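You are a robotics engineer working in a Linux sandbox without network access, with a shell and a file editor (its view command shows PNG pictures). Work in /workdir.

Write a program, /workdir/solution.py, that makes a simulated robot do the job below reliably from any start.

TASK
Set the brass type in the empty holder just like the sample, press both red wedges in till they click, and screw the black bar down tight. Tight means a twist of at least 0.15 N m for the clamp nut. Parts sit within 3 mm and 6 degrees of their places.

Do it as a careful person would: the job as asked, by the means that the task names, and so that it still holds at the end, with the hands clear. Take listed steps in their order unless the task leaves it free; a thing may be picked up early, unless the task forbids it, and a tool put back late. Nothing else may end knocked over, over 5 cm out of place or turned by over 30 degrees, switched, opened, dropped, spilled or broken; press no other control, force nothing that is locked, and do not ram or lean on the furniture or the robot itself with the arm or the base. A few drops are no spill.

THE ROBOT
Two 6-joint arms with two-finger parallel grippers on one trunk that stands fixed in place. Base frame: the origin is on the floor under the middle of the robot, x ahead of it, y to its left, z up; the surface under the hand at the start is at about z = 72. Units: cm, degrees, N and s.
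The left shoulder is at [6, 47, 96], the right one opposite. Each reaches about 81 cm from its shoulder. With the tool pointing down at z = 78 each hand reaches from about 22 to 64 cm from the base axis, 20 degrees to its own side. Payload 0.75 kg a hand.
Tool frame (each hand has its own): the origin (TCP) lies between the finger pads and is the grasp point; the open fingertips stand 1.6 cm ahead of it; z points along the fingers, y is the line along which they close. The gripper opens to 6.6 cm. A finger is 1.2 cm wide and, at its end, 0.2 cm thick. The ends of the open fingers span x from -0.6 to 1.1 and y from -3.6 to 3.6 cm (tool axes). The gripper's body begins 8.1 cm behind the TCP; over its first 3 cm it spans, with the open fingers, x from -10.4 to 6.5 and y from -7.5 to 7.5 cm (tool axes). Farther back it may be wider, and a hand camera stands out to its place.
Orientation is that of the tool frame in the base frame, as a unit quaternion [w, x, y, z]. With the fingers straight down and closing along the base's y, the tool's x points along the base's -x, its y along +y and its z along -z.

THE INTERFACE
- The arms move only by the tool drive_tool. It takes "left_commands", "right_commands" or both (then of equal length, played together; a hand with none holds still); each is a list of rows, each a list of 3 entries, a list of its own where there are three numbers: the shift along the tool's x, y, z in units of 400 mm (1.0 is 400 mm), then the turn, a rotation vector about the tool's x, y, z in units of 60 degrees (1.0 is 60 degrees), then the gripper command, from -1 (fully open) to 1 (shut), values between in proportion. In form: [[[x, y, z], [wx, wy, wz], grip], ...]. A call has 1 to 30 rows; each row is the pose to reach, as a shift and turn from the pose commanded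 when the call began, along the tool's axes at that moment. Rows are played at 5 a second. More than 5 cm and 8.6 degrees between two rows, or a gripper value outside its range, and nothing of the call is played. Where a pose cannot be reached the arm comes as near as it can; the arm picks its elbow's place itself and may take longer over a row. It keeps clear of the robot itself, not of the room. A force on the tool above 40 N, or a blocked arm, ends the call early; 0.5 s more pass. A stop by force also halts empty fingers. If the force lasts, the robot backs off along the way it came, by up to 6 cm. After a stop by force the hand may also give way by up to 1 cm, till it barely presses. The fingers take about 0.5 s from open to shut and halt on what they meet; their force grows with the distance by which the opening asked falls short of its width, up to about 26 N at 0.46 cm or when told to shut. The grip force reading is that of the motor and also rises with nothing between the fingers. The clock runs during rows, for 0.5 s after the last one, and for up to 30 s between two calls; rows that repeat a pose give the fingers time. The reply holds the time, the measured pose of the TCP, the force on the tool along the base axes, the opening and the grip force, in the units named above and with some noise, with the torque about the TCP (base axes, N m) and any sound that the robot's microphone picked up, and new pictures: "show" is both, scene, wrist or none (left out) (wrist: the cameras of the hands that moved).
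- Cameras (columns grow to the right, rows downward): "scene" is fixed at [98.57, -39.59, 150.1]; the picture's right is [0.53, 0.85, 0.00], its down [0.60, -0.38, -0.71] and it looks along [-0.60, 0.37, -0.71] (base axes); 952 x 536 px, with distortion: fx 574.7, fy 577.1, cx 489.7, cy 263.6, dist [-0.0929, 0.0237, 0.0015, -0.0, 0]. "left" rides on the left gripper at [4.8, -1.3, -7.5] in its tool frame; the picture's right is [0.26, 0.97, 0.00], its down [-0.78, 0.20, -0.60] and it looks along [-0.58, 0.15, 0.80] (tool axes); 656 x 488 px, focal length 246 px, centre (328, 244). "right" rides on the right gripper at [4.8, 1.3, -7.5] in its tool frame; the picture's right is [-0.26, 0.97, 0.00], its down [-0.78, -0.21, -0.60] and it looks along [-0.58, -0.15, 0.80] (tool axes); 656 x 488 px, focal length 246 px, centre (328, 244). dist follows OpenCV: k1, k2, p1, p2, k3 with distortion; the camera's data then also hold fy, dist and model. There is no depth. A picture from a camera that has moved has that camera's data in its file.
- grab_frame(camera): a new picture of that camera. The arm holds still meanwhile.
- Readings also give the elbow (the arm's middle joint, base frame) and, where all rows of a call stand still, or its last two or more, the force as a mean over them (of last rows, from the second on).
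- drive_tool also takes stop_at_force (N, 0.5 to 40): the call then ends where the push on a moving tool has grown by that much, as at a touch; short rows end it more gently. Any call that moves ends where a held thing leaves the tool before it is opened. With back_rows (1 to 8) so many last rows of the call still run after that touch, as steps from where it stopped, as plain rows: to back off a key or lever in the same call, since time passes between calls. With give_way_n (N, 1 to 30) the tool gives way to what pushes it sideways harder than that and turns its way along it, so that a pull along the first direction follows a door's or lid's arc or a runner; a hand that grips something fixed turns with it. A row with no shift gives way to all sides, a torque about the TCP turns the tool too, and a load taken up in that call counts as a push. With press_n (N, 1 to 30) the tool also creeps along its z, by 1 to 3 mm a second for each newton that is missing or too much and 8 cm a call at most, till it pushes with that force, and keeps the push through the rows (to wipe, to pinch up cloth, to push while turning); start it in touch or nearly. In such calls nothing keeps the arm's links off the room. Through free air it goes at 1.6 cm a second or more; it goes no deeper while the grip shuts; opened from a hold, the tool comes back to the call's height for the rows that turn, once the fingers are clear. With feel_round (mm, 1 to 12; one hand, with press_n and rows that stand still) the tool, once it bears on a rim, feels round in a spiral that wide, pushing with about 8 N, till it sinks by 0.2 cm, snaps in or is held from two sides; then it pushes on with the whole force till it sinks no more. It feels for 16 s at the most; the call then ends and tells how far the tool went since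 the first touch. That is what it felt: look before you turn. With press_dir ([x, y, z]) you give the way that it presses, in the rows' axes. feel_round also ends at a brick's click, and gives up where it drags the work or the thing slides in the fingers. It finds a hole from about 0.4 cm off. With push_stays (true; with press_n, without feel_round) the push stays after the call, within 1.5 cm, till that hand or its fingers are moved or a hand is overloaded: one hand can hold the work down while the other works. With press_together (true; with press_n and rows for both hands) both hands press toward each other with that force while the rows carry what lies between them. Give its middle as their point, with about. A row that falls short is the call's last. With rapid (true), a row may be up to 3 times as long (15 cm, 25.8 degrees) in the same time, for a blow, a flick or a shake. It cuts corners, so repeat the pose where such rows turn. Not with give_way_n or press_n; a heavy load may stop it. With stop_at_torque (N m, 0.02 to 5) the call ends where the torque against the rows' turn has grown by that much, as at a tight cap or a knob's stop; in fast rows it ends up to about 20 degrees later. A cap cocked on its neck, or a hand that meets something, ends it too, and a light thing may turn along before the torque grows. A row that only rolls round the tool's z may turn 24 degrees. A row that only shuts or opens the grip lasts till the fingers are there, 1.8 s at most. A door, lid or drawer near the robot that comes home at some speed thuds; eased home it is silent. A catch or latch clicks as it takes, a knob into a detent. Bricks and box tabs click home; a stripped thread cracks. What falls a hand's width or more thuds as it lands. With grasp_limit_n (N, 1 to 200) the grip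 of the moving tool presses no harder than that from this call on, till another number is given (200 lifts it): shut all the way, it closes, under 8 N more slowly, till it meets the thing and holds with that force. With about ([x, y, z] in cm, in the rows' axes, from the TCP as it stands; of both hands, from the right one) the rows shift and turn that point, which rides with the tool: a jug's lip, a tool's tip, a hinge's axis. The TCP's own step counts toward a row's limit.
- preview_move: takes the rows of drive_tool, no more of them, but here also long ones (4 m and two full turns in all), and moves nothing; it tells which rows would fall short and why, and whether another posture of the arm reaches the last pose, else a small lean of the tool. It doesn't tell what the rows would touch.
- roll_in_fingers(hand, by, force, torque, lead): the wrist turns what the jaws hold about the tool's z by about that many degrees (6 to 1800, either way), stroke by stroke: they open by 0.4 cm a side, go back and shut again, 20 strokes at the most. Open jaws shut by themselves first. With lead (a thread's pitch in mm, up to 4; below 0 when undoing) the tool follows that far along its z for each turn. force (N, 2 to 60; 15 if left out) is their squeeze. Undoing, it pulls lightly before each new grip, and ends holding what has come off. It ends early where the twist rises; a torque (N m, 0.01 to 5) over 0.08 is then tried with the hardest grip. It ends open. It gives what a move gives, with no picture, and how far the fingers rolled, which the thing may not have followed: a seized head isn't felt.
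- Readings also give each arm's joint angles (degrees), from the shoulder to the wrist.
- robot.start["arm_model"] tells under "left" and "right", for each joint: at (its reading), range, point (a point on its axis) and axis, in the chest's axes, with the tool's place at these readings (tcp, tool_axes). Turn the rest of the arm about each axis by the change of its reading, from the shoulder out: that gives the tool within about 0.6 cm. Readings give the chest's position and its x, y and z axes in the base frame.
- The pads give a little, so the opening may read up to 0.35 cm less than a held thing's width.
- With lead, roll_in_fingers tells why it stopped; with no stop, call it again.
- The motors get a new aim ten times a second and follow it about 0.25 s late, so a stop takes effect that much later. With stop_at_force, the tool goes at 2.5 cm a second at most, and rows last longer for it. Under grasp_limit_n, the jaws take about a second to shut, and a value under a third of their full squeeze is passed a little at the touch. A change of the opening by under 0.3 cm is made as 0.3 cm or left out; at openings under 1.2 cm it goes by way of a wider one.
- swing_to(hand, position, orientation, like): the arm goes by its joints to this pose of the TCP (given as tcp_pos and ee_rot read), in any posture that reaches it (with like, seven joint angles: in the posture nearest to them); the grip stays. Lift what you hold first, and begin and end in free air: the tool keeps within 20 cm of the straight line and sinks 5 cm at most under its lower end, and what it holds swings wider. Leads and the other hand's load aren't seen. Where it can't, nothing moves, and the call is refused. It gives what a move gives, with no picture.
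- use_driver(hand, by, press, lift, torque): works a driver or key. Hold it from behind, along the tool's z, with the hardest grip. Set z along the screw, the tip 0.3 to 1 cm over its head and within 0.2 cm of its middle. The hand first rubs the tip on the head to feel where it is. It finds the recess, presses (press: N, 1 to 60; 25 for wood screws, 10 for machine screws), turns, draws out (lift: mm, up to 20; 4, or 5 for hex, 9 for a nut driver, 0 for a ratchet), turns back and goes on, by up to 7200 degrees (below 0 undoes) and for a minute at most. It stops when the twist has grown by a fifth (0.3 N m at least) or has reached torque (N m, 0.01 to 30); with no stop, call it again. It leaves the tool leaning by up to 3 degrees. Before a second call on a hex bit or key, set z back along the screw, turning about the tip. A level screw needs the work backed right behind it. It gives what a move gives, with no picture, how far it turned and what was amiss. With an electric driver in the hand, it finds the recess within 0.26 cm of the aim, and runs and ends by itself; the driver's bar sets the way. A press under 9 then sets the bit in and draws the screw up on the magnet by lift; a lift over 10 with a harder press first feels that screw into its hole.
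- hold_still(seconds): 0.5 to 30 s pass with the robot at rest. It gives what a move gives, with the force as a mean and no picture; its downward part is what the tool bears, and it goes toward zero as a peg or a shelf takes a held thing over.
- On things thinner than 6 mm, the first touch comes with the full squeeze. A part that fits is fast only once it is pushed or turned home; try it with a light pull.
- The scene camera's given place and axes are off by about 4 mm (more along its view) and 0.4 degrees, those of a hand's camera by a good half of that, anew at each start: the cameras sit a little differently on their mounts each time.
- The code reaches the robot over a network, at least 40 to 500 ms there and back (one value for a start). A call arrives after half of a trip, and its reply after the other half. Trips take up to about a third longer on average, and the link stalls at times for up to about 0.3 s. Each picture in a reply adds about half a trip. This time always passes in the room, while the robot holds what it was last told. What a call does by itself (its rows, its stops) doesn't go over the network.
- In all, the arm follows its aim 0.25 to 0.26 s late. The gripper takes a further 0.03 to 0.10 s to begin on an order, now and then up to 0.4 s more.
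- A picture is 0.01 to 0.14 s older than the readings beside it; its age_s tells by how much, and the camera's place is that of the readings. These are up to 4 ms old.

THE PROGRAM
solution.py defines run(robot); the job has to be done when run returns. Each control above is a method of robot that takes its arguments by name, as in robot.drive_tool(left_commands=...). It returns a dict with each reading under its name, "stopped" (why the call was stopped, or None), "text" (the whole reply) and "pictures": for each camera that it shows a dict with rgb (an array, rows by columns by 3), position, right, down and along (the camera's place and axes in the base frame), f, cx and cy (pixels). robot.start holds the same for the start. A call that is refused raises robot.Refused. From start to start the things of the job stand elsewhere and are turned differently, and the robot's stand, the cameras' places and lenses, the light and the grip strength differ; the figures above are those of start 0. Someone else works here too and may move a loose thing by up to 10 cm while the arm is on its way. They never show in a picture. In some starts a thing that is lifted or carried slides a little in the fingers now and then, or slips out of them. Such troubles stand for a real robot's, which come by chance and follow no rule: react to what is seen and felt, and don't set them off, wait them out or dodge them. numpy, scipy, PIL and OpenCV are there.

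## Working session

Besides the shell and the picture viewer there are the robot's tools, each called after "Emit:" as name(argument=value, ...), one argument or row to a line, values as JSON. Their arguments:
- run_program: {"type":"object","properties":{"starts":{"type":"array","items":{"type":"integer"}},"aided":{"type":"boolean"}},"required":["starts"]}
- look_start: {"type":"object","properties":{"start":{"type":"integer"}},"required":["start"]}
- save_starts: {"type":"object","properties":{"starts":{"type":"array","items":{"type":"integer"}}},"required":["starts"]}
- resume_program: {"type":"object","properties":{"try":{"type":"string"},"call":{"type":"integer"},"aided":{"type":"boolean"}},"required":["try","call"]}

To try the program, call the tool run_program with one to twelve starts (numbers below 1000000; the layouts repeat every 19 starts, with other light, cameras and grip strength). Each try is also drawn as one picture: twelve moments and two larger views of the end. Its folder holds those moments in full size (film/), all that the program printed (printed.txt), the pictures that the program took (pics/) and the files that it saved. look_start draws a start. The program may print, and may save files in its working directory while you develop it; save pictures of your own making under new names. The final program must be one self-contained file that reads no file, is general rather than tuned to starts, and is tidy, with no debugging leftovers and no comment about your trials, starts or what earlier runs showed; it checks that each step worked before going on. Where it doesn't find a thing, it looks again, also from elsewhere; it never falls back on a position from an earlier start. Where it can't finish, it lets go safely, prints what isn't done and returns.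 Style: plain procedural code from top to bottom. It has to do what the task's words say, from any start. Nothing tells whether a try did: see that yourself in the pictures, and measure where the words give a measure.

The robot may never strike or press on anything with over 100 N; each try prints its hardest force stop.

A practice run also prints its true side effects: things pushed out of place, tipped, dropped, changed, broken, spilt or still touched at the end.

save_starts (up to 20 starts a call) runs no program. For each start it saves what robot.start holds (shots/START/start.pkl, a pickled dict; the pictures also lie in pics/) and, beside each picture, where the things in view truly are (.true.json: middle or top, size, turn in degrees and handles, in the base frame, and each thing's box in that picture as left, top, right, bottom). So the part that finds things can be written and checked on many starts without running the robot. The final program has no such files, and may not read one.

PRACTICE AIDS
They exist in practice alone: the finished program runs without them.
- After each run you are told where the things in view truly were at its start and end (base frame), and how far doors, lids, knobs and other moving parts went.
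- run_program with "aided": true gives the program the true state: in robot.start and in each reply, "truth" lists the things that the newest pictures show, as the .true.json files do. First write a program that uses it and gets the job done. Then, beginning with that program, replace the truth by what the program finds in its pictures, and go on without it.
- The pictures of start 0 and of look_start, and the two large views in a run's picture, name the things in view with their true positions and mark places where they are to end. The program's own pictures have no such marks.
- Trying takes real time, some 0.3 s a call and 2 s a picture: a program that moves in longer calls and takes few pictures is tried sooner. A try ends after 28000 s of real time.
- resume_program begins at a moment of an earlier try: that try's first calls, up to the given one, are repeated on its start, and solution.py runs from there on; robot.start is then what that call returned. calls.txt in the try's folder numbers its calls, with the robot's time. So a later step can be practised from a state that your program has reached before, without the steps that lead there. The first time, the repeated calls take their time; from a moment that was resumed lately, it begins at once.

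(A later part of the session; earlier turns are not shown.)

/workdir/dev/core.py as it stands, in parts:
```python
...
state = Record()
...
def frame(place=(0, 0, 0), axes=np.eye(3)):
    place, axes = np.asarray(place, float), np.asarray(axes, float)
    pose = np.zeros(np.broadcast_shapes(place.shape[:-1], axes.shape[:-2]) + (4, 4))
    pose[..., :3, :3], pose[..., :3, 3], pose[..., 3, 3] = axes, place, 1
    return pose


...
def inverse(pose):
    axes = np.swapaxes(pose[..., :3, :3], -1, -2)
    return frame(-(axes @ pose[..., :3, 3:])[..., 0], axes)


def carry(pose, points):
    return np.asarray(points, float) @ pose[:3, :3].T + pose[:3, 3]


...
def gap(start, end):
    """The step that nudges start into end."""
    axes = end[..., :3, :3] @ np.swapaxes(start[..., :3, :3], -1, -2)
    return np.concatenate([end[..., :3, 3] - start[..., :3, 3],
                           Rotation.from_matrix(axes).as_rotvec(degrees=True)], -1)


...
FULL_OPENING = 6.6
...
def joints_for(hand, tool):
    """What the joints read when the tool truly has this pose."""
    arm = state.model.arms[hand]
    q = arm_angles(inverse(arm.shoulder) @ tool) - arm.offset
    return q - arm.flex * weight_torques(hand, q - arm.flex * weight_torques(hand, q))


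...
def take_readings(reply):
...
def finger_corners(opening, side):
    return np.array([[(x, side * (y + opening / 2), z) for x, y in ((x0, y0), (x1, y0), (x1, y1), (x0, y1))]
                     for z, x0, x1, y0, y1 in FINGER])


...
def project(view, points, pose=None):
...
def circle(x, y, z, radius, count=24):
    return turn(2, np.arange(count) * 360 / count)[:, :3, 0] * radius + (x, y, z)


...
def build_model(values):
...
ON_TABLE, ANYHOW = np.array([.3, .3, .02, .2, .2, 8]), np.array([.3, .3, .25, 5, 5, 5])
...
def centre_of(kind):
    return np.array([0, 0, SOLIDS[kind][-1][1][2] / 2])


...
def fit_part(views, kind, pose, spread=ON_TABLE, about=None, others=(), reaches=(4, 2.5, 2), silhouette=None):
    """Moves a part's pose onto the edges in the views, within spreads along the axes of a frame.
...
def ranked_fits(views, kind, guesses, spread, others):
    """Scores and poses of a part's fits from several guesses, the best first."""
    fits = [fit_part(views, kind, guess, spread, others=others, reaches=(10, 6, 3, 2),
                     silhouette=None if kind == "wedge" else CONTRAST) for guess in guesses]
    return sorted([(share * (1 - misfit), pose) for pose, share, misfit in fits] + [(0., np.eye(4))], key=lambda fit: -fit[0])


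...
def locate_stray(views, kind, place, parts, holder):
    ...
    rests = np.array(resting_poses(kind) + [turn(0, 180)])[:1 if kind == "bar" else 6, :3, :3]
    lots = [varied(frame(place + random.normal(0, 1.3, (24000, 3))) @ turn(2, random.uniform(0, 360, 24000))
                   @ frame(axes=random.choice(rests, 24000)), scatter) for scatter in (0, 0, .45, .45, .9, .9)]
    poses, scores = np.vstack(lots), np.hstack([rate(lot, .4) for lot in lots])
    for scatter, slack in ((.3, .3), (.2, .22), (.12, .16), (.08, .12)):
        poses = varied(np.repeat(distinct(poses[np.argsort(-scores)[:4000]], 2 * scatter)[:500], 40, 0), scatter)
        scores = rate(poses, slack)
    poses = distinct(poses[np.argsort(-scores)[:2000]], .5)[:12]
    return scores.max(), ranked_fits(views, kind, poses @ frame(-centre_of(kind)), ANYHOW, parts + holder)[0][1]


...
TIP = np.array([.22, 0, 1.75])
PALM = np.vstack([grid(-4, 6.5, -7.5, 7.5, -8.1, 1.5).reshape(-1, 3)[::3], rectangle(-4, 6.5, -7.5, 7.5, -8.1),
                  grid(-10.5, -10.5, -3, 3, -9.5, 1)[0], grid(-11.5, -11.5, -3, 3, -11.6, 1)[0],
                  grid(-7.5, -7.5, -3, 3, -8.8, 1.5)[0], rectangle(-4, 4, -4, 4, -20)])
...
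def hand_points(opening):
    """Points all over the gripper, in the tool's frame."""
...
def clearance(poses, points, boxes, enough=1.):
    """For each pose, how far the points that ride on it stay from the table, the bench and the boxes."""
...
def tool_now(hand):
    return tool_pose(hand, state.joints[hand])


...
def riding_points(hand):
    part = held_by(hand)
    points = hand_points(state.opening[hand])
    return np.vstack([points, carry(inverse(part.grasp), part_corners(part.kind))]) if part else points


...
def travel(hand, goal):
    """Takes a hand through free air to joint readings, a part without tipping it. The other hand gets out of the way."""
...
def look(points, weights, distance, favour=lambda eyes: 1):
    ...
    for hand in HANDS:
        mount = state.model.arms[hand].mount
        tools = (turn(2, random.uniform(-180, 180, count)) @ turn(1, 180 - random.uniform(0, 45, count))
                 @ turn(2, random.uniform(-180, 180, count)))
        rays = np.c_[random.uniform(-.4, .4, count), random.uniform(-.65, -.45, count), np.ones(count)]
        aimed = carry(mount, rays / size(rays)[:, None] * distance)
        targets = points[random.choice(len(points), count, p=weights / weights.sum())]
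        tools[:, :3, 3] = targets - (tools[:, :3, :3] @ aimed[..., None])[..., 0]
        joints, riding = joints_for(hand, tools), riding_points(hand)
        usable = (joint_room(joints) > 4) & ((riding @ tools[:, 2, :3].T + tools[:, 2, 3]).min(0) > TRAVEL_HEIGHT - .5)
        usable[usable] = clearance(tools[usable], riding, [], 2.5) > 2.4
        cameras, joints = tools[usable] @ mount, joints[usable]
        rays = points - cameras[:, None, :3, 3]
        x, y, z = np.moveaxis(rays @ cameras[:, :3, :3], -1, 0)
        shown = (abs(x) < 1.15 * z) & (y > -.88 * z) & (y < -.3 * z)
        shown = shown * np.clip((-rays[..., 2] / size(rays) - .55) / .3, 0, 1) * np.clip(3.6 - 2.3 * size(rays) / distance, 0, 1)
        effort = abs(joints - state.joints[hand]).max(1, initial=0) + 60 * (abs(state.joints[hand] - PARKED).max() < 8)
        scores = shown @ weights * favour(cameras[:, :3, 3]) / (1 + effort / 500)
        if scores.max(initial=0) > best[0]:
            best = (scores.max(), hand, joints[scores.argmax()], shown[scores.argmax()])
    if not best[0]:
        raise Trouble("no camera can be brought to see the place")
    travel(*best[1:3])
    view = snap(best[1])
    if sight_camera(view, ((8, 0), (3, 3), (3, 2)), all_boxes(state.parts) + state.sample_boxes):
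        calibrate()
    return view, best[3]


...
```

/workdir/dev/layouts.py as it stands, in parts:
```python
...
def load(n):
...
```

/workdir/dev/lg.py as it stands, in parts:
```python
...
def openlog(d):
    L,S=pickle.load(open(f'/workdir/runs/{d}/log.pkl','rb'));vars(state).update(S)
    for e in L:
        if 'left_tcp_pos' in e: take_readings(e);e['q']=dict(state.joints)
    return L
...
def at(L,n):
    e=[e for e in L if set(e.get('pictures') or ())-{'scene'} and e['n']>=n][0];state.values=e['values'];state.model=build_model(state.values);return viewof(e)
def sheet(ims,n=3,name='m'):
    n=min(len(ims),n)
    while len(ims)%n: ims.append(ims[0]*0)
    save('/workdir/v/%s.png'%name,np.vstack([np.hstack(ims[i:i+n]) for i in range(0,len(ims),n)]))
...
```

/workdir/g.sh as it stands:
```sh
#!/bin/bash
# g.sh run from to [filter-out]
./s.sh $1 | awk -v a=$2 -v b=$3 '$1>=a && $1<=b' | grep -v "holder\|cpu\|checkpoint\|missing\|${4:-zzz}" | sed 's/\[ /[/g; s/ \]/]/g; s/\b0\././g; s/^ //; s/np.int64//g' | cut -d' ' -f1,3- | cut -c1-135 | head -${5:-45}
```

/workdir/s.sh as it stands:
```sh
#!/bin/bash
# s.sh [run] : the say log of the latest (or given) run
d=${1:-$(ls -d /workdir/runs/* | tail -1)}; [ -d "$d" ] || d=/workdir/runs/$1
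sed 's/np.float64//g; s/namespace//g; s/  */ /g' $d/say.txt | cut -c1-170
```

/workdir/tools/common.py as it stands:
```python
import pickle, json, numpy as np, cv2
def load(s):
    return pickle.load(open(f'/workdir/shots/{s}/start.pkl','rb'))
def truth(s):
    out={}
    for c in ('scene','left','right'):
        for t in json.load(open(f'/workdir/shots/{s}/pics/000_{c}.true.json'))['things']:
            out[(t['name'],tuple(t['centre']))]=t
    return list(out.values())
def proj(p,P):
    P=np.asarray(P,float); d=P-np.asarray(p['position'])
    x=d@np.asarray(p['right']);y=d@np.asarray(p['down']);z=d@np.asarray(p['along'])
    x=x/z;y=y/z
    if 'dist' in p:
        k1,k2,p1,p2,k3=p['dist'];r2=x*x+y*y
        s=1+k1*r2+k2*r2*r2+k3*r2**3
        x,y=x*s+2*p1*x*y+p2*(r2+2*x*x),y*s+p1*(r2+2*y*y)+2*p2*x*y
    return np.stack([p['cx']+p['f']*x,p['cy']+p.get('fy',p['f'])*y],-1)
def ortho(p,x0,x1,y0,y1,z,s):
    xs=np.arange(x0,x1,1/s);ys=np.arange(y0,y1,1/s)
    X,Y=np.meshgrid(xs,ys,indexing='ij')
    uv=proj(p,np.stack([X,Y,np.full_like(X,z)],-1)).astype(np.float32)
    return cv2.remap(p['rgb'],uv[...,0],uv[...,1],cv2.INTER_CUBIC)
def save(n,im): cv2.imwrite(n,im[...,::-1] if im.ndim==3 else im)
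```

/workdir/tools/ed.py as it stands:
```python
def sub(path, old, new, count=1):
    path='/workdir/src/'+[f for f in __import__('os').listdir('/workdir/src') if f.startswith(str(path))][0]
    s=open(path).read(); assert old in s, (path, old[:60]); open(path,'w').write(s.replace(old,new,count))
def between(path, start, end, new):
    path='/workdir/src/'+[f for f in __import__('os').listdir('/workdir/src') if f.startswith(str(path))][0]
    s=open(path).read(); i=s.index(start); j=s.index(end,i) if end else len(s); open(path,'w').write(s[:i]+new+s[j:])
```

View /workdir/v/m.png

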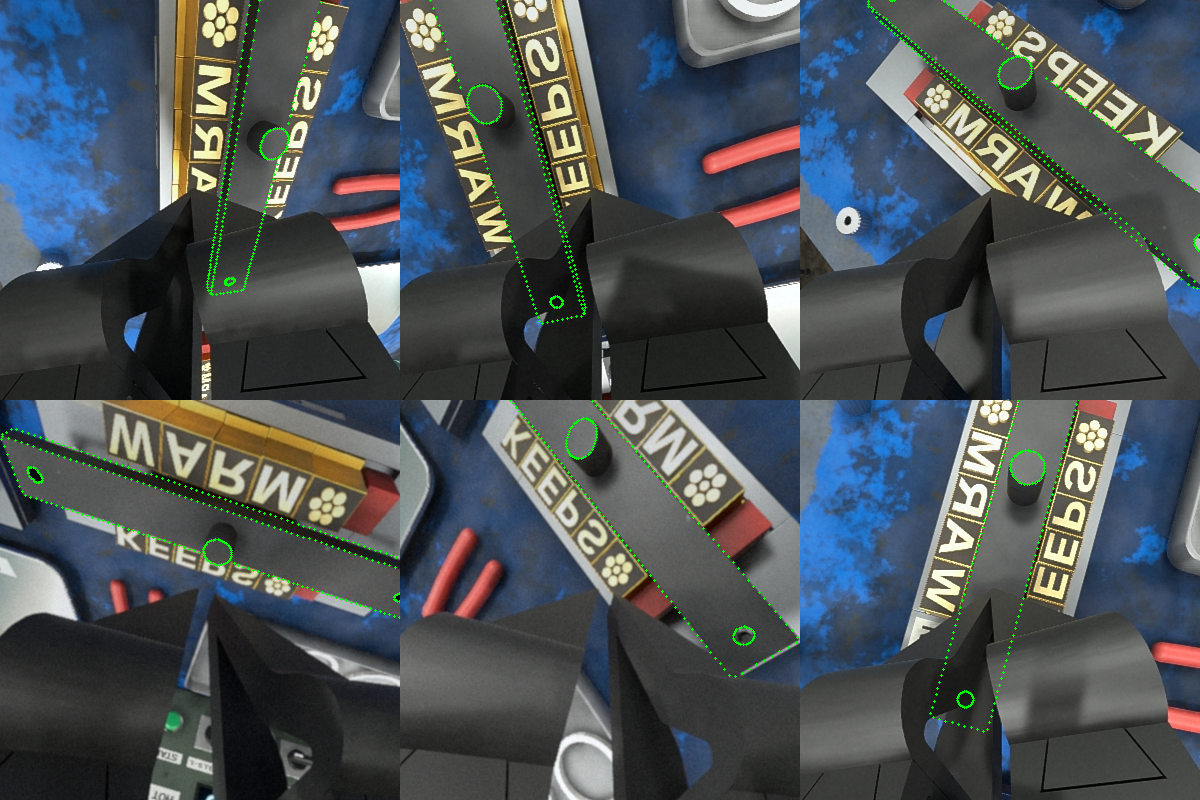

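```bash
cd /workdir/tools; python - <<'E'
from ed import *
sub(60,"""        joints, riding = joints_for(hand, tools), riding_points(hand)
""","""        joints, riding = joints_for(hand, tools), hand_points(FULL_OPENING)
""")
sub(60,"""    travel(*best[1:3])
""","""    state.asked[best[1]] = FULL_OPENING
    travel(*best[1:3])
""")
sub(50,"""    return scores.max(), ranked_fits(views, kind, poses @ frame(-centre_of(kind)), ANYHOW, parts + holder)[0][1]
""","""    score, pose = ranked_fits(views, kind, poses @ frame(-centre_of(kind)), ANYHOW, parts + holder)[0]
    return score if kind == "bar" else scores.max(), pose
""")
E
cd ..; ./g.sh 037_start5 495 545; sed -n 95,171p src/20*
```

```text
495 settled 1 [-.01 -.06 -.1 .05]
496 settled 0 [.05 -.13 -.16 -.11]
497 settled 0 [-.02 -.16 -.12 -.01]
498 settled 0 [-.03 -.14 -.18 -.02]
499 in hand bar .62 1.55 [.03 -.01 -.09 .8 3.38 -.23]
499 holes [.15 -.02 -.47] [-.1 -.02 -.26]
506 inspected bar .73 [-. -.05 .01] .69 [-. -. .1 .3 .8 .2]
506 STEP 16 screwing a nut down
506 plan nut right 1.55 [-4.5 -34.17 . -.01 . -.] tilt 22.5 w 2.16 False
514 settled 3 [.1 -.01 .69 .35]
516 TROUBLE the fingers missed the nut
521 plan nut right 1.53 [-4.75 -34. . . -.01 .] tilt 22.5 w 2.16 False
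524 settled 0 [.01 -. .08 .05]
530 DROP lift nut [-3.7 -34.4 6.9] [-5. -34.3 .8] y43 t0
530 TROUBLE dropped
534 plan nut right 1.54 [-4.51 -34.38 . -. . -.03] tilt 22.5 w 2.16 False
541 settled 3 [. .11 .54 .51]
545 in hand nut .39 2.04 [.02 -. -.02 . -.06 .]
545 way 11 [. -10.2 4.5 -. -. -105.] .8
545 first [. -10.2 4.5] askew 89.98 [35.32 53.22 59.55 20.2 52.15 132.29]

def take_readings(reply):
    state.reply = reply
    for hand in HANDS:
        q = np.delete(reply[hand + "_joint angles"], 2) * JOINT_SIGN[hand]
        w, x, y, z = reply[hand + "_ee_rot"]
        read = frame(reply[hand + "_tcp_pos"], Rotation.from_quat([x, y, z, w]).as_matrix())
        miss = gap(SHOULDER[hand] @ arm_chain(q)[2], read)
        weights = np.array([100, 100, 100, 15, 15, 15.])
        slope = jacobian(q, (0, 0, 0)) * weights[:, None]
        state.joints[hand] = q + np.linalg.solve(slope.T @ slope + 900 * np.eye(6), slope.T @ (miss * weights))
        state.opening[hand] = reply[hand + "_width"]


def play(hand, aims, **options):
    """Sends joint aims to an arm, one a row. Tells whether they were played without a stop on torque."""
    poses, last = [], state.aim[hand]
    for aim in np.minimum(aims, HIGHEST_AIM):
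        step = gap(*arm_chain([last, aim])[2])
        count = int(max(size(step[:3]) / 4.8, size(step[3:]) / 8.3)) + 1
        poses += list(np.linspace(last, aim, count + 1)[1:])
        last = aim
    for first in range(0, len(poses), 30):
        part = np.array(poses[first:first + 30])
        steps = gap(np.eye(4), inverse(arm_chain(state.aim[hand])[2]) @ arm_chain(part)[2])
        grip = float(np.clip(1 - 2 * state.asked[hand] / FULL_OPENING, -1, 1))
        rows = [[(step[:3] / 40).tolist(), (step[3:] / 60).tolist(), grip] for step in steps]
        reply = state.robot.drive_tool(**{hand + "_commands": rows}, **options)
        take_readings(reply)
        state.aim[hand] = part[-1]
        state.heard += str(reply.get("heard", ""))
        if reply["stopped"] or "out of reach" in reply["text"]:
            reset_aims()
            if "torque grew" not in str(reply["stopped"]):
                raise Trouble(reply["stopped"] or "a pose is out of reach")
            return False
    return True


def reset_aims():
    """Makes the robot's commanded poses known ones again, without moving the arms."""
    for hand in HANDS:
        q = state.joints[hand]
        state.aim[hand] = q - SAG * weight_torques(hand, q)
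        pose = SHOULDER[hand] @ arm_chain(state.aim[hand])[2]
        orientation = np.roll(Rotation.from_matrix(pose[:3, :3]).as_quat(), 1)
        try:
            take_readings(state.robot.swing_to(hand=hand, position=pose[:3, 3].tolist(), orientation=orientation.tolist()))
        except state.robot.Refused:
            say('REFUSED', hand)  # DEV
            state.aim[hand] = q


def aims_for(hand, path):
    """Aims that lead the soft joints along a path of readings, against sag and friction."""
    sag, last = SAG * weight_torques(hand, path), state.joints[hand]
    lead = np.clip((state.aim[hand] - last + sag[0]) / FRICTION, -1, 1)
    aims = []
    for q, down in zip(path, sag):
        lead = np.clip(lead + (q - last) / .03, -1, 1)
        aims.append(q - down + lead * FRICTION)
        last = q
    return np.array(aims)


def follow(hand, corners, speed=20., rest=1, **options):
    """Moves through joint readings at a speed (cm/s), easing in and out."""
    corners = np.vstack([state.joints[hand], corners])
    fine = np.vstack([np.linspace(a, b, 8, endpoint=False) for a, b in zip(corners, corners[1:])] + [corners[-1]])
    tools = arm_chain(fine)[2]
    steps = gap(tools[:-1], tools[1:])
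    rows = np.r_[0, np.cumsum(np.maximum(size(steps[:, :3]) * 5 / speed, size(steps[:, 3:]) / 7.6) + 1e-6)]
    count = int(rows[-1] + 2)
    pace = np.cumsum(np.minimum(1, np.minimum(np.arange(1, count + 1) / 2, np.arange(count, 0, -1) / 3)))
    path = np.stack([np.interp(pace / pace[-1] * rows[-1], rows, column) for column in fine.T], -1)
    aims = aims_for(hand, path)
    return play(hand, list(aims) + [aims[-1]] * rest, **options)
```

```bash
cd /workdir; cat > dev/t66.py <<'E'
from lg import *
L=openlog('037_start5')
for e in L:
    if 507<=e['n']<=524 or 535<=e['n']<=543:
        state.values=e['values'];state.model=build_model(state.values);take_readings(e);state.load=dict(e['load'])
        print(e['n'],carry(tool_now('right'),TIP),e['right_width'],e['right_grasp_force'],np.array(e['right_ft_force']).round(0),e.get('stopped'))
E
cd dev; python t66.py; grep -c "" ../runs/036*/say.txt; cd ..; for r in 036_start8 036_start10 036_start12 036_start17 036_start18 037_start1 037_start17; do ./s.sh $r | grep -A3 "plan nut" | grep settled | cut -c1-60; done
```

```text
507 [-23.54 -47.3   36.9 ] 2.45 0.1 [ 0. -0. -0.] None
508 [ -4.33 -34.28   6.38] 6.6 0.1 [-3. -2.  0.] None
509 [ -4.32 -34.27   6.38] 6.6 0.1 [-2. -1.  0.] None
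510 [ -4.39 -34.15   1.19] 3.43 0.0 [-6. -4.  8.] None
511 [ -4.36 -34.16   1.19] 3.44 0.0 [-8. -3. 10.] None
512 [ -4.37 -34.15   1.18] 3.42 0.0 [-9. -5. 13.] None
513 [ -4.38 -34.17   1.19] 3.43 0.1 [-6. -3. 14.] None
514 [ -4.37 -34.15   1.19] 3.42 0.0 [-7. -5. 15.] None
515 [ -4.33 -33.89   1.24] 0.0 19.1 [-7. -4. 15.] None
516 [ -4.36 -34.87   1.29] 3.3 0.1 [-13.  -9.  20.] None
517 [ -4.36 -34.87   1.29] 3.31 0.0 [-12.  -9.  18.] None
518 [ -4.38 -34.99   1.29] 3.7 0.1 [-16. -10.  19.] None
519 [ -4.42 -35.07   6.07] 3.9 0.0 [-1. -0. -2.] None
520 [ -4.95 -36.75  16.12] 3.9 0.1 [ 2.  1. -1.] None
521 [ -4.96 -36.76  16.12] 3.9 0.0 [ 2.  0. -1.] None
522 [ -4.77 -34.07   6.18] 6.6 0.0 [-1. -1.  2.] None
523 [ -4.76 -34.06   6.18] 6.6 0.1 [-2. -0.  1.] None
524 [ -4.72 -34.     0.56] 3.5 0.1 [-2. -1.  1.] None
535 [ -4.5  -34.24   6.38] 6.6 0.2 [-2. -1.  0.] None
536 [ -4.48 -34.25   6.38] 6.6 0.1 [ 0. -0.  1.] None
537 [ -4.55 -34.23   1.06] 3.46 0.1 [-6. -2.  7.] None
538 [ -4.55 -34.25   1.05] 3.46 0.0 [-3. -1. 12.] None
539 [ -4.55 -34.23   1.05] 3.46 0.0 [-7. -2. 12.] None
540 [ -4.55 -34.24   1.05] 3.46 0.0 [-8. -1. 12.] None
541 [ -4.54 -34.24   1.03] 3.46 0.0 [-6. -2. 15.] None
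542 [ -4.61 -33.99   0.96] 2.04 24.3 [-4.  1. 13.] None
543 [ -4.68 -34.04   6.74] 2.04 24.1 [ 0. -1. -0.] None
../runs/036_start10/say.txt:327
../runs/036_start12/say.txt:374
../runs/036_start17/say.txt:380
../runs/036_start18/say.txt:482
../runs/036_start8/say.txt:380
 539 1091.8 settled 1 [ 0.04 -0.09 0.12 -0.06]
 627 1325.2 settled 0 [ 0.06 -0.1 0.15 -0.12]
 333 662.9 settled 0 [0.07 0.03 0.03 0.1 ]
 447 937.0 settled 0 [ 0.12 -0.04 -0.02 0.29]
 50 119.2 settled 3 [0.1 0.1 0.3 0.12]
 61 139.1 settled 1 [-0.05 -0.05 0.15 -0.15]
 444 930.8 settled 0 [ 0.14 -0.01 0.18 -0.17]
 544 1198.3 settled 0 [ 0.06 -0.09 0.14 0.18]
 554 1217.9 settled 0 [ 0.1 -0.13 0.18 -0.05]
 565 1240.3 settled 1 [-0.18 0.07 -0.02 0.06]
 26 61.1 settled 3 [0.22 0.1 0.36 0.6 ]
 40 84.3 settled 3 [ 0.33 0.04 0.15 -0.06]
 461 921.1 settled 0 [ 0.12 0.16 0.15 -0.07]
 556 1165.4 settled 0 [0.07 0.03 0.1 0.22]
 570 1196.5 settled 0 [-0.03 -0.04 0.11 0.12]
 582 1408.0 settled 0 [ 0.07 -0.02 0.1 -0.02]
 707 1734.5 settled 0 [-0. -0.01 -0.07 0.11]
 617 1428.4 settled 0 [-0.08 -0.02 0.18 0.3 ]
 733 1743.8 settled 0 [ 0.03 -0.13 0.06 0.09]
 38 80.6 settled 3 [0.22 0.09 0.51 0.23]
```

```bash
cd /workdir; cat > dev/t67.py <<'E'
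from lg import *
L=openlog('037_start5')
ims=[]
for n,p in ((509,(-4.5,-34.17)),(523,(-4.75,-34)),(536,(-4.51,-34.38))):
    v=at(L,n); im=v.image.clip(0,255).astype(np.uint8).copy()
    e=[e for e in L if e['n']==n+1][0];take_readings(e)
    for q in project(v,carry(tool_now('right'),hand_points(3.45)[len(PALM):])): cv2.circle(im,tuple(q.astype(int)),1,(0,255,0),-1)
    ims.append(cv2.resize(im[20:320,180:480],None,fx=1.5,fy=1.5))
sheet(ims,3)
E
cd dev; python t67.py
```

```text
(no output)
```

View /workdir/v/m.png

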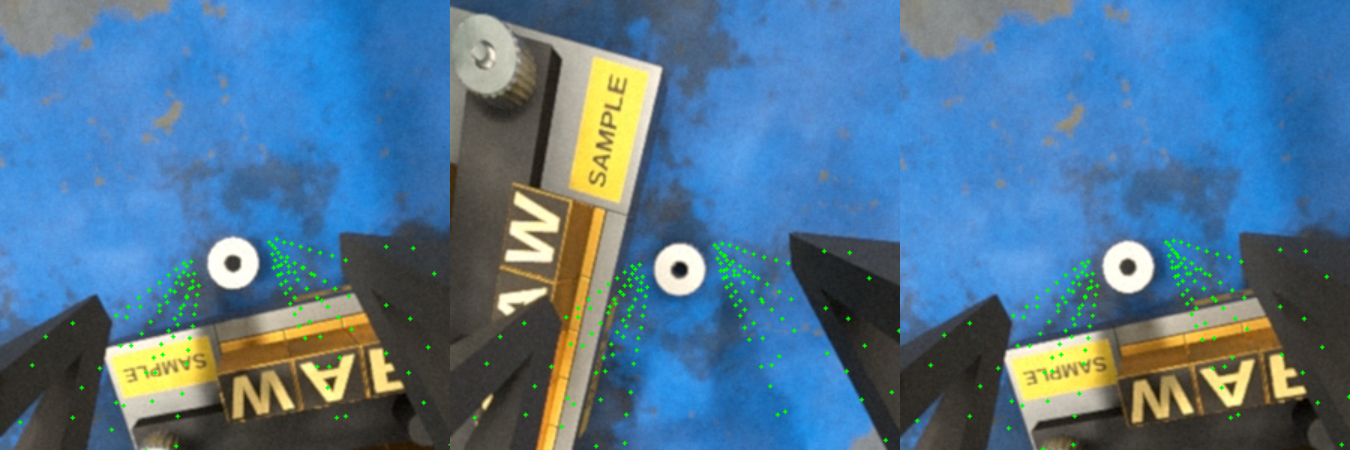

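```bash
cd /workdir; cat > dev/t68.py <<'E'
from lg import *
L=openlog('037_start5')
for n in (510,514,524,537):
    e=[e for e in L if e['n']==n][0];state.values=e['values'];state.model=build_model(state.values);take_readings(e)
    T=tool_now('right'); P=hand_points(3.45)
    for b in state.sample_boxes:
        c=np.array([clearance(T[None],p[None],[b],2.)[0] if carry(T,p)[2]>.0 else 9 for p in P]); c[carry(T,P)[:,2]<1.4]=9
        i=c.argmin(); print(n,c[i].round(2),P[i],carry(inverse(state.sample)@T,P[i]))
print(gap(np.eye(4),state.sample))
for n in (509,523):
    v=at(L,n); pose,share,m=fit_part([v],'holder',state.sample,np.array([.5,.5,.2,.4,.4,2]),None,[],(12,7,4,2)); print(share,m,gap(state.sample,pose))
print(finger_corners(3.45,1))
E
cd dev; python t68.py; cd ..; grep -n "def finger_corners" -B12 -A14 src/30*; cat shots/5/pics/*scene.true.json | python -c "
import json,sys
d=json.load(sys.stdin)
for t in (d if isinstance(d,list) else d.get('things',d)): 
    if any(k in str(t.get('name')) for k in ('sample','holder','nut')): print({k:t[k] for k in t if k in('name','centre','size','yaw','top')})" | head
```

```text
510 1.06 [ -4.  -4. -20.] [  4.34 -10.03  19.66]
510 0.84 [-0.8   3.48 -2.7 ] [-4.87 -2.04  4.94]
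514 1.09 [ -4.  -4. -20.] [ 4.34 -9.99 19.67]
514 0.82 [-0.8   3.48 -2.7 ] [-4.86 -2.03  4.92]
524 0.48 [ 1.04 -2.37  0.48] [-5.76 -4.38  2.06]
524 1.11 [ 1.53 -3.25 -2.06] [-5.21 -3.52  4.6 ]
537 1.09 [ -4.  -4. -20.] [  4.23 -10.07  19.5 ]
537 0.96 [-0.8   3.48 -2.7 ] [-5.04 -2.11  4.8 ]
[  2.99 -28.38   0.     0.     0.     3.  ]
0.16816816816816818 0.7120583341700896 [ 0.07 -0.1   0.06 -0.08 -0.07  0.51]
0.18287037037037038 0.6816710746509355 [-0.15  0.01  0.3  -0.58 -0.68 -0.43]
[[[-0.35  1.62  1.75]
  [ 0.8   1.62  1.75]
  [ 0.8   1.93  1.75]
  [-0.35  1.93  1.75]]

 [[-0.8   2.02 -2.7 ]
  [ 1.65  2.02 -2.7 ]
  [ 1.65  3.48 -2.7 ]
  [-0.8   3.48 -2.7 ]]

 [[-1.    2.12 -3.9 ]
  [ 2.4   2.12 -3.9 ]
  [ 2.4   4.12 -3.9 ]
  [-1.    4.12 -3.9 ]]

 [[-1.1   2.23 -4.7 ]
  [ 2.65  2.23 -4.7 ]
  [ 2.65  4.43 -4.7 ]
  [-1.1   4.43 -4.7 ]]

 [[-1.2   2.23 -5.7 ]
  [ 2.55  2.23 -5.7 ]
  [ 2.55  4.43 -5.7 ]
  [-1.2   4.43 -5.7 ]]

 [[-1.2   2.23 -7.  ]
  [ 2.1   2.23 -7.  ]
  [ 2.1   4.43 -7.  ]
  [-1.2   4.43 -7.  ]]]
1-
2-# ---------------------------------------------------------------- cameras and edges
3-
4-MOUNT = {"left": frame((4.765, -1.275, -7.44), Rotation.from_matrix(
5-             np.transpose([[.2553, .9669, 0], [-.7757, .2047, -.597], [-.577, .1525, .8024]])).as_matrix()),
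6-         "right": frame((4.765, 1.275, -7.44), Rotation.from_matrix(
7-             np.transpose([[-.2553, .9669, 0], [-.7757, -.2047, -.597], [-.577, -.1525, .8024]])).as_matrix())}
8-# A finger's cross-sections: height along the tool, its span in x, and its span outward from the opening.
9-FINGER = np.array([[1.75, -.35, .8, -.1, .2], [-2.7, -.8, 1.65, .3, 1.75], [-3.9, -1, 2.4, .4, 2.4],
10-                   [-4.7, -1.1, 2.65, .5, 2.7], [-5.7, -1.2, 2.55, .5, 2.7], [-7, -1.2, 2.1, .5, 2.7]])
11-
12-
13:def finger_corners(opening, side):
14-    return np.array([[(x, side * (y + opening / 2), z) for x, y in ((x0, y0), (x1, y0), (x1, y1), (x0, y1))]
15-                     for z, x0, x1, y0, y1 in FINGER])
16-
17-
18-def make_view(picture, hand=None):
19-    view = Record(hand=hand, image=picture["rgb"].astype(np.float32), dist=picture.get("dist"),
20-                  focal=np.array([picture["f"], picture.get("fy", picture["f"])]),
21-                  centre=np.array([picture["cx"], picture["cy"]]) - .5)
22-    view.hidden = np.zeros(view.image.shape[:2], np.uint8)
23-    if hand is None:
24-        axes = np.transpose([picture["right"], picture["down"], picture["along"]])
25-        view.pose = frame(picture["position"], Rotation.from_matrix(axes).as_matrix())
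26-        return view
27-    view.joints, view.opening = state.joints[hand], state.opening[hand]
{'name': 'clamp nut', 'centre': [48.8, -15.2, 72.7], 'size': [2.2, 2.2, 1.3], 'yaw': 91.0}
{'name': 'clamp nut', 'centre': [48.0, -30.2, 72.7], 'size': [2.2, 2.2, 1.3], 'yaw': 43.0}
```

```bash
cd /workdir; for r in runs/03*; do n=$(grep -c "not there" $r/say.txt 2>/dev/null); [ "$n" != 0 ] && echo $r $n $(grep -B1 "not there" $r/say.txt | grep plan | head -3 | awk '{print $1,$4}'); done
```

```text
runs/030_start1 1 130 W
runs/030_start5 3 23 K 37 K 224 flower
runs/031_start0 2 48 K 204 R
runs/031_start14 48 46 K 171 P 173 P
runs/031_start6 69 66 E 71 E 219 M
runs/031_start9 3 135 E 257 E 345 E
runs/032_start14 1 231 A
runs/032_start16 1 318 R
runs/032_start5 2 33 K 38 K
runs/036_start10 1 215 flower
runs/036_start17 1 563 nut
runs/036_start18 5 147 S 174 flower 178 flower
runs/037_start13 1 68 E
runs/037_start17 1 105 E
runs/037_start5 1 163 flower
```

```bash
cd /workdir; cat dev/harness.py dev/full.py build.py; cat src/40*
```

```text
# ================= dev harness
import pickle, time, traceback, os, sys
LOG = []
class Spy:
    def __init__(self, robot):
        self.r = robot; self.start = robot.start; self.Refused = robot.Refused; self.n = 0; self.tag = ''
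    def __getattr__(self, name):
        def call(**kw):
            r = getattr(self.r, name)(**kw); self.n += 1
            e = {k: v for k, v in r.items() if k != 'pictures'}
            e['pictures'] = {c: {k: (cv2.imencode('.png', v, [cv2.IMWRITE_PNG_COMPRESSION, 1])[1] if k == 'rgb' else v) for k, v in p.items()} for c, p in (r.get('pictures') or {}).items()}
            e.update(name=name, n=self.n, tag=self.tag, kw={k: v for k, v in kw.items() if not k.endswith('commands')},
                     moved=[k[:-9] for k in kw if k.endswith('commands')], rows=max([len(v) for k, v in kw.items() if k.endswith('commands')] + [0]),
                     aim0=dict(state.aim), values=state.values.copy(), load=dict(state.load), asked=dict(state.asked))
            if LOG: LOG[-1]['aim'] = dict(state.aim)
            LOG.append(e); return r
        return call
def say(*a):
    with open('say.txt', 'a') as f: print('%4d %6.1f' % (state.robot.n, state.reply['clock']), *[np.round(x, 2) if isinstance(x, (np.ndarray, float)) else x for x in a], file=f)
def dump():
    if LOG: LOG[-1]['aim'] = dict(state.aim)
    keep = {k: v for k, v in vars(state).items() if k not in ('robot',)}
    pickle.dump((LOG, keep), open('log.pkl', 'wb'))
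def checkpoint(name):
    keep = {k: v for k, v in vars(state).items() if k not in ('robot',)}
    pickle.dump(keep, open('cp_%s.pkl' % name, 'wb')); say('checkpoint', name)
def restore(robot, path):
    vars(state).update(pickle.load(open(path, 'rb'))); state.robot = robot; take_readings(robot.start)
job_run = run
def run(robot):
    np.set_printoptions(linewidth=200, suppress=True)
    try: main(Spy(robot))
    except Exception:
        print(traceback.format_exc()[-900:])
    finally: dump()
def truth_of(name):
    r = state.robot.grab_frame(camera='scene')
    return [(t['centre'], t['yaw'], t['tilt']) for t in r.get('truth', []) if name in t['name']]
def heard():
    t = state.reply['text']; return t[t.index('heard'):][:40].split('\n')[0] if 'heard' in t else ''
def rel(name):
    r = state.robot.grab_frame(camera='scene')
    return ' '.join('%s y%d t%d' % (t['centre'], t['yaw'], t['tilt']) for t in r.get('truth', []) if name in t['name'])
def felt(hand):
    r = state.reply; return np.array(r.get(hand + '_mean force', r[hand + '_ft_force'])), np.array(r[hand + '_wrist_torque'])
def whole(robot, first=0, last=99):
    """runs steps first..last with checkpoints"""
    for i, (name, step) in enumerate(job_steps()):
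        if first <= i <= last:
            checkpoint('s%d' % i); say('STEP', i, name); t0 = time.process_time()
            try: attempt(step)
            except (Trouble, robot.Refused) as t:
                print('FAILED', i, name, t); break
            say('cpu', time.process_time() - t0)
    checkpoint('end'); attempt(clear_hands); print('clock', state.reply['clock'])
def main(robot):
    state.robot = robot
    get_bearings(robot)
    whole(robot)
import sys,glob
parts=sorted(glob.glob('/workdir/src/*.py'))
text=''.join(open(p).read() for p in parts)
open('/workdir/dev/core.py','w').write(text)
if sys.argv[1:]==['final']:
    open('/workdir/solution.py','w').write(''.join(l for l in text.splitlines(True) if not l.rstrip().endswith('# DEV')))
elif sys.argv[1:]:
    for extra in sys.argv[1:]: text+='\n'+open(extra).read()
    open('/workdir/solution.py','w').write(text)

# ---------------------------------------------------------------- finding the holder, calibrating the arms

TABLE_HEIGHT = 72.
HOLDER_X, HOLDER_Y, RIM, FLOOR = 4.8, 12.03, 1.82, 1.2
ROW_X, CHANNEL_HALF, CHANNEL_END = 2.54, 1.46, 6.96
STUD_Y, STUD_RADIUS, STUD_TOP = 10.2, .3, 4.5
MAP_SCALE = 5
MAP = grid(-26, 26, -55, 60, 0., 1 / MAP_SCALE)
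# Spreads of what is unknown: the holder's place, the scene camera, and for each arm the joint
# offsets, the joints' flex, the camera's mount and the shoulder.
SPREAD = np.r_[3, 3, .2, .05, .05, 3, .5, .5, .6, .4, .4, .4,
               np.tile(np.r_[[3] * 6, .01, .1, .2, 1, 1, 1, [.15] * 3, [.3] * 3, [.1] * 3, [.15] * 3], 2)]
POSE_NOISE = np.array([.06, .06, .05, .2, .2, .2])


def holder_boxes(pose=np.eye(4)):
    inner, outer = ROW_X - CHANNEL_HALF, ROW_X + CHANNEL_HALF
    spans = [((-HOLDER_X, -HOLDER_Y, 0), (HOLDER_X, HOLDER_Y, FLOOR)), ((-inner, -HOLDER_Y, 0), (inner, HOLDER_Y, RIM))]
    for side in (-1, 1):
        x0, x1 = sorted((side * outer, side * HOLDER_X))
        y0, y1 = sorted((side * CHANNEL_END, side * HOLDER_Y))
        spans += [((x0, -HOLDER_Y, 0), (x1, HOLDER_Y, RIM)), ((-HOLDER_X, y0, 0), (HOLDER_X, y1, RIM)),
                  ((-STUD_RADIUS, side * STUD_Y - STUD_RADIUS, 0), (STUD_RADIUS, side * STUD_Y + STUD_RADIUS, STUD_TOP))]
    return [box(pose, *span) for span in spans]


def holder_edges(eye):
    """The holder's outline, its channels and the red marks, as they show from the eye."""
    edges = [edge_points(rectangle(-HOLDER_X, HOLDER_X, -HOLDER_Y, HOLDER_Y, RIM), (1, 0, 0, STEP))]
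    for x in (-ROW_X, ROW_X):
        top, bottom = (rectangle(x - CHANNEL_HALF, x + CHANNEL_HALF, -CHANNEL_END, CHANNEL_END, z) for z in (RIM, FLOOR))
        facing = [eye[1] + CHANNEL_END, x + CHANNEL_HALF - eye[0], CHANNEL_END - eye[1], eye[0] - x + CHANNEL_HALF]
        for i, ahead in enumerate(facing):
            pair = [i, (i + 1) % 4]
            if ahead * (RIM - FLOOR) / (eye[2] - RIM)**2 > .012:
                edges.append(edge_points(np.array(top)[pair], (-1, 0, 0, STEP), closed=False))
                if i != 2:
                    edges.append(edge_points(np.array(bottom)[pair], (1, 0, 0, STEP), closed=False))
            elif ahead < 0 and i != 2:
                edges.append(edge_points(np.array(top)[pair], (1, 0, 0, LINE), closed=False))
        edges.append(edge_points(np.roll(rectangle(x - 1, x + 1, 5.4, 6.9, FLOOR), 1, 0), (1, -1, 0, STEP), closed=False))
    edges = np.vstack(edges)
    return edges[~behind(eye, edges[:, :3], holder_boxes())]


def build_model(values):
    site = inverse(nudged(state.site, values[:6]))
    model = Record(scene=site @ nudged(state.scene_given, values[6:12]), arms={})
    for hand, own in zip(HANDS, values[12:].reshape(2, -1)):
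        model.arms[hand] = Record(offset=own[:6], flex=own[6:12], mount=nudged(MOUNT[hand], own[12:18]),
                                  shoulder=site @ nudged(SHOULDER[hand], own[18:24]))
    return model


def likeness(picture, pattern):
    pattern = cv2.GaussianBlur(pattern.astype(np.float32), (0, 0), 1)
    return cv2.matchTemplate(picture.astype(np.float32), pattern, cv2.TM_CCOEFF_NORMED).clip(0)


def spot_holder(scene, middle, filled):
    """Finds a bright plate with two red spots at one end, empty or with two rows of brass."""
    x, y, _ = np.moveaxis(grid(-7, 7, -14, 14, 0, .25), -1, 0)
    plate, rows = (abs(x) < HOLDER_X) & (abs(y) < HOLDER_Y), abs(abs(x) - ROW_X) < 1
    places = grid(-35, 35, -55, 55, 3.3 if filled else 1.5, .25)
    best = (0, None)
    for yaw in range(-24, 25, 3):
        around = middle @ turn(2, yaw)
        red, green, blue = cv2.split(sample(scene.image, project(scene, carry(around, places))))
        score = likeness((red - green - 25).clip(0, 60), rows & (abs(y - 6.15) < .75))**.5
        if filled:
            score *= likeness((np.minimum(red, green) - blue).clip(0, 40), rows & (abs(y + .9) < 6))
        else:
            score *= likeness(np.minimum(red, blue).clip(0, 130), plate)
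        i, j = np.unravel_index(score.argmax(), score.shape)
        if score[i, j] > best[0]:
            best = (score[i, j], around @ shift(*places[i + x.shape[0] // 2, j + x.shape[1] // 2, :2]))
    return best


def table_texture(view):
    """The table's paint as seen from above, and where it shows."""
    pixels = project(view, MAP)
    red, green, blue = cv2.split(sample(cv2.GaussianBlur(view.image, (0, 0), 1.3) if view.hand else view.image, pixels))
    eye = view.pose[:3, 3]
    shows = in_sight(view, pixels) & (blue > red - 2) & (red < 150) & (blue > green - 5) & (size(MAP - eye) < 3.2 * eye[2])
    shows = cv2.erode(shows.astype(np.float32), np.ones((3, 3)))
    paint = np.log(blue + 25) - .6 * np.log(red + 25)
    fine, coarse = (cv2.GaussianBlur(paint * shows, (0, 0), s) / (cv2.GaussianBlur(shows, (0, 0), s) + 1e-3) for s in (.7, 4))
    return (fine - coarse) * shows, shows


def match_texture(view, reference, reach, half=12):
    """Pairs of table points: where the view puts a patch of paint, and where the scene camera does."""
    paint, shows = table_texture(view)
    cover = cv2.blur(shows * reference[1], (2 * half + 1,) * 2)
    edge, pairs = half + reach, []
    for i, j in itertools.product(range(edge, paint.shape[0] - edge, 8), range(edge, paint.shape[1] - edge, 8)):
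        patch = paint[i - half:i + half + 1, j - half:j + half + 1]
        if cover[i, j] < .6 or patch.std() < .01:
            continue
        score = cv2.matchTemplate(reference[0][i - edge:i + edge + 1, j - edge:j + edge + 1], patch, cv2.TM_CCORR_NORMED)
        a, b = np.unravel_index(score.argmax(), score.shape)
        if score[a, b] > .5 and 0 < min(a, b) and max(a, b) < 2 * reach:
            step = [index - reach + .5 * (low - high) / (low - 2 * score[a, b] + high - 1e-9)
                    for index, (low, _, high) in ((a, score[a - 1:a + 2, b]), (b, score[a, b - 1:b + 2]))]
            pairs.append((MAP[i, j], MAP[i, j] + np.r_[step, 0] / MAP_SCALE))
    return np.reshape(pairs, (-1, 2, 3))


def sight_camera(view, rounds, others=()):
    """Moves a view's pose to fit the table's paint and the holder's edges, and keeps that evidence."""
    scene = state.scene
    reference = table_texture(scene)
    for paint_reach, edge_reach in rounds:
        pairs = match_texture(view, reference, paint_reach) if paint_reach else np.zeros((0, 2, 3))
        rays, scene_rays = carry(inverse(view.pose), pairs[:, 0]), carry(inverse(scene.pose), pairs[:, 1])
        edges = holder_edges(view.pose[:3, 3])
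        edges = edges[~behind(view.pose[:3, 3], edges[:, :3], others)]
        found, normal, strength = find_edges(view, np.eye(4), edges, max(edge_reach, 1))
        good = (strength > 10) & (edge_reach > 0)

        def misses(step):
            pose = nudged(view.pose, step[:6])
            paint = on_plane(pose, rays) - on_plane(nudged(scene.pose, step[6:]), scene_rays)
            across = ((project(view, edges[good, :3], pose) - found[good]) * normal[good]).sum(1)
            return np.r_[paint[:, :2].ravel() / .07, across / .4]

        for tolerance in (16, 8, 4, 2, 1, 1, 1)[0 if paint_reach > 6 else 2:]:
            miss, slope = slopes(misses, 12)
            weight = .25 / (1 + (miss / tolerance)**2)
            info, pull = slope.T @ (slope * weight[:, None]), slope.T @ (weight * miss)
            step = -np.linalg.solve(info[:6, :6] + np.diag([2, 2, 2, 1, 1, 1]), pull[:6])
            view.pose = nudged(view.pose, step)
    agreeing = int((abs(miss) < 2).sum())
    if agreeing < 40 or agreeing < .5 * len(miss):
        return False
    noise = np.zeros((12, 12))
    if view.hand:
        swing = np.eye(6)
        swing[:3, 3:] = np.radians(np.cross(np.eye(3), -10 * view.pose[:3, 2])).T
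        noise[:6, :6] = swing @ np.diag(POSE_NOISE**2) @ swing.T
    blur = np.linalg.inv(np.eye(12) + info @ noise)
    state.evidence.append(Record(hand=view.hand, joints=getattr(view, "joints", None), pose=view.pose, scene=scene.pose,
                                 info=blur @ info, pull=blur @ (pull + info[:, :6] @ step)))
    return True


def calibrate():
    """Fits the arms' errors, the cameras' errors and the holder's place to all the evidence."""
    evidence = state.evidence
    seen, scenes = np.array([e.pose for e in evidence]), np.array([e.scene for e in evidence])
    info, pull = np.array([e.info for e in evidence]), np.array([e.pull for e in evidence])

    def misses(step):
        model = build_model(state.values + step * SPREAD)
        poses = np.tile(model.scene, (len(evidence), 1, 1))
        for hand in HANDS:
            own = [i for i, e in enumerate(evidence) if e.hand == hand]
            if own:
                poses[own] = tool_pose(hand, np.array([evidence[i].joints for i in own]), model) @ model.arms[hand].mount
        return np.hstack([gap(seen, poses), gap(scenes, model.scene)])

    for softness in (1e6, 100, 30):
        miss, slope = slopes(misses, len(SPREAD))
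        strain = np.einsum("nij,nj->ni", info, miss)
        weight = 1 / (1 + (strain * miss).sum(1) / softness)
        normal = np.einsum("n,nia,nib->ab", weight, slope, info @ slope) + np.eye(len(SPREAD))
        push = np.einsum("n,nia,ni->a", weight, slope, strain + pull) + state.values / SPREAD
        state.values = state.values - np.linalg.solve(normal, push) * SPREAD
    state.model = build_model(state.values)
    state.scene.pose = state.model.scene
    return miss


def begin(robot):
    vars(state).clear()
    state.robot, state.evidence, state.heard = robot, [], ""
    state.joints, state.opening, state.aim = {}, {}, {}
    state.load, state.asked = dict.fromkeys(HANDS, 0.), dict.fromkeys(HANDS, FULL_OPENING)
    take_readings(robot.start)
    state.scene = make_view(robot.start["pictures"]["scene"])
    state.scene_given = state.scene.pose
    score, state.site = spot_holder(state.scene, shift(50, 0, TABLE_HEIGHT), filled=False)
    state.values = np.zeros(len(SPREAD))
    state.model = build_model(state.values)
    state.scene.pose = state.model.scene
    sight_camera(state.scene, ((0, 4), (0, 2), (0, 2)))
    calibrate()
    return score
```

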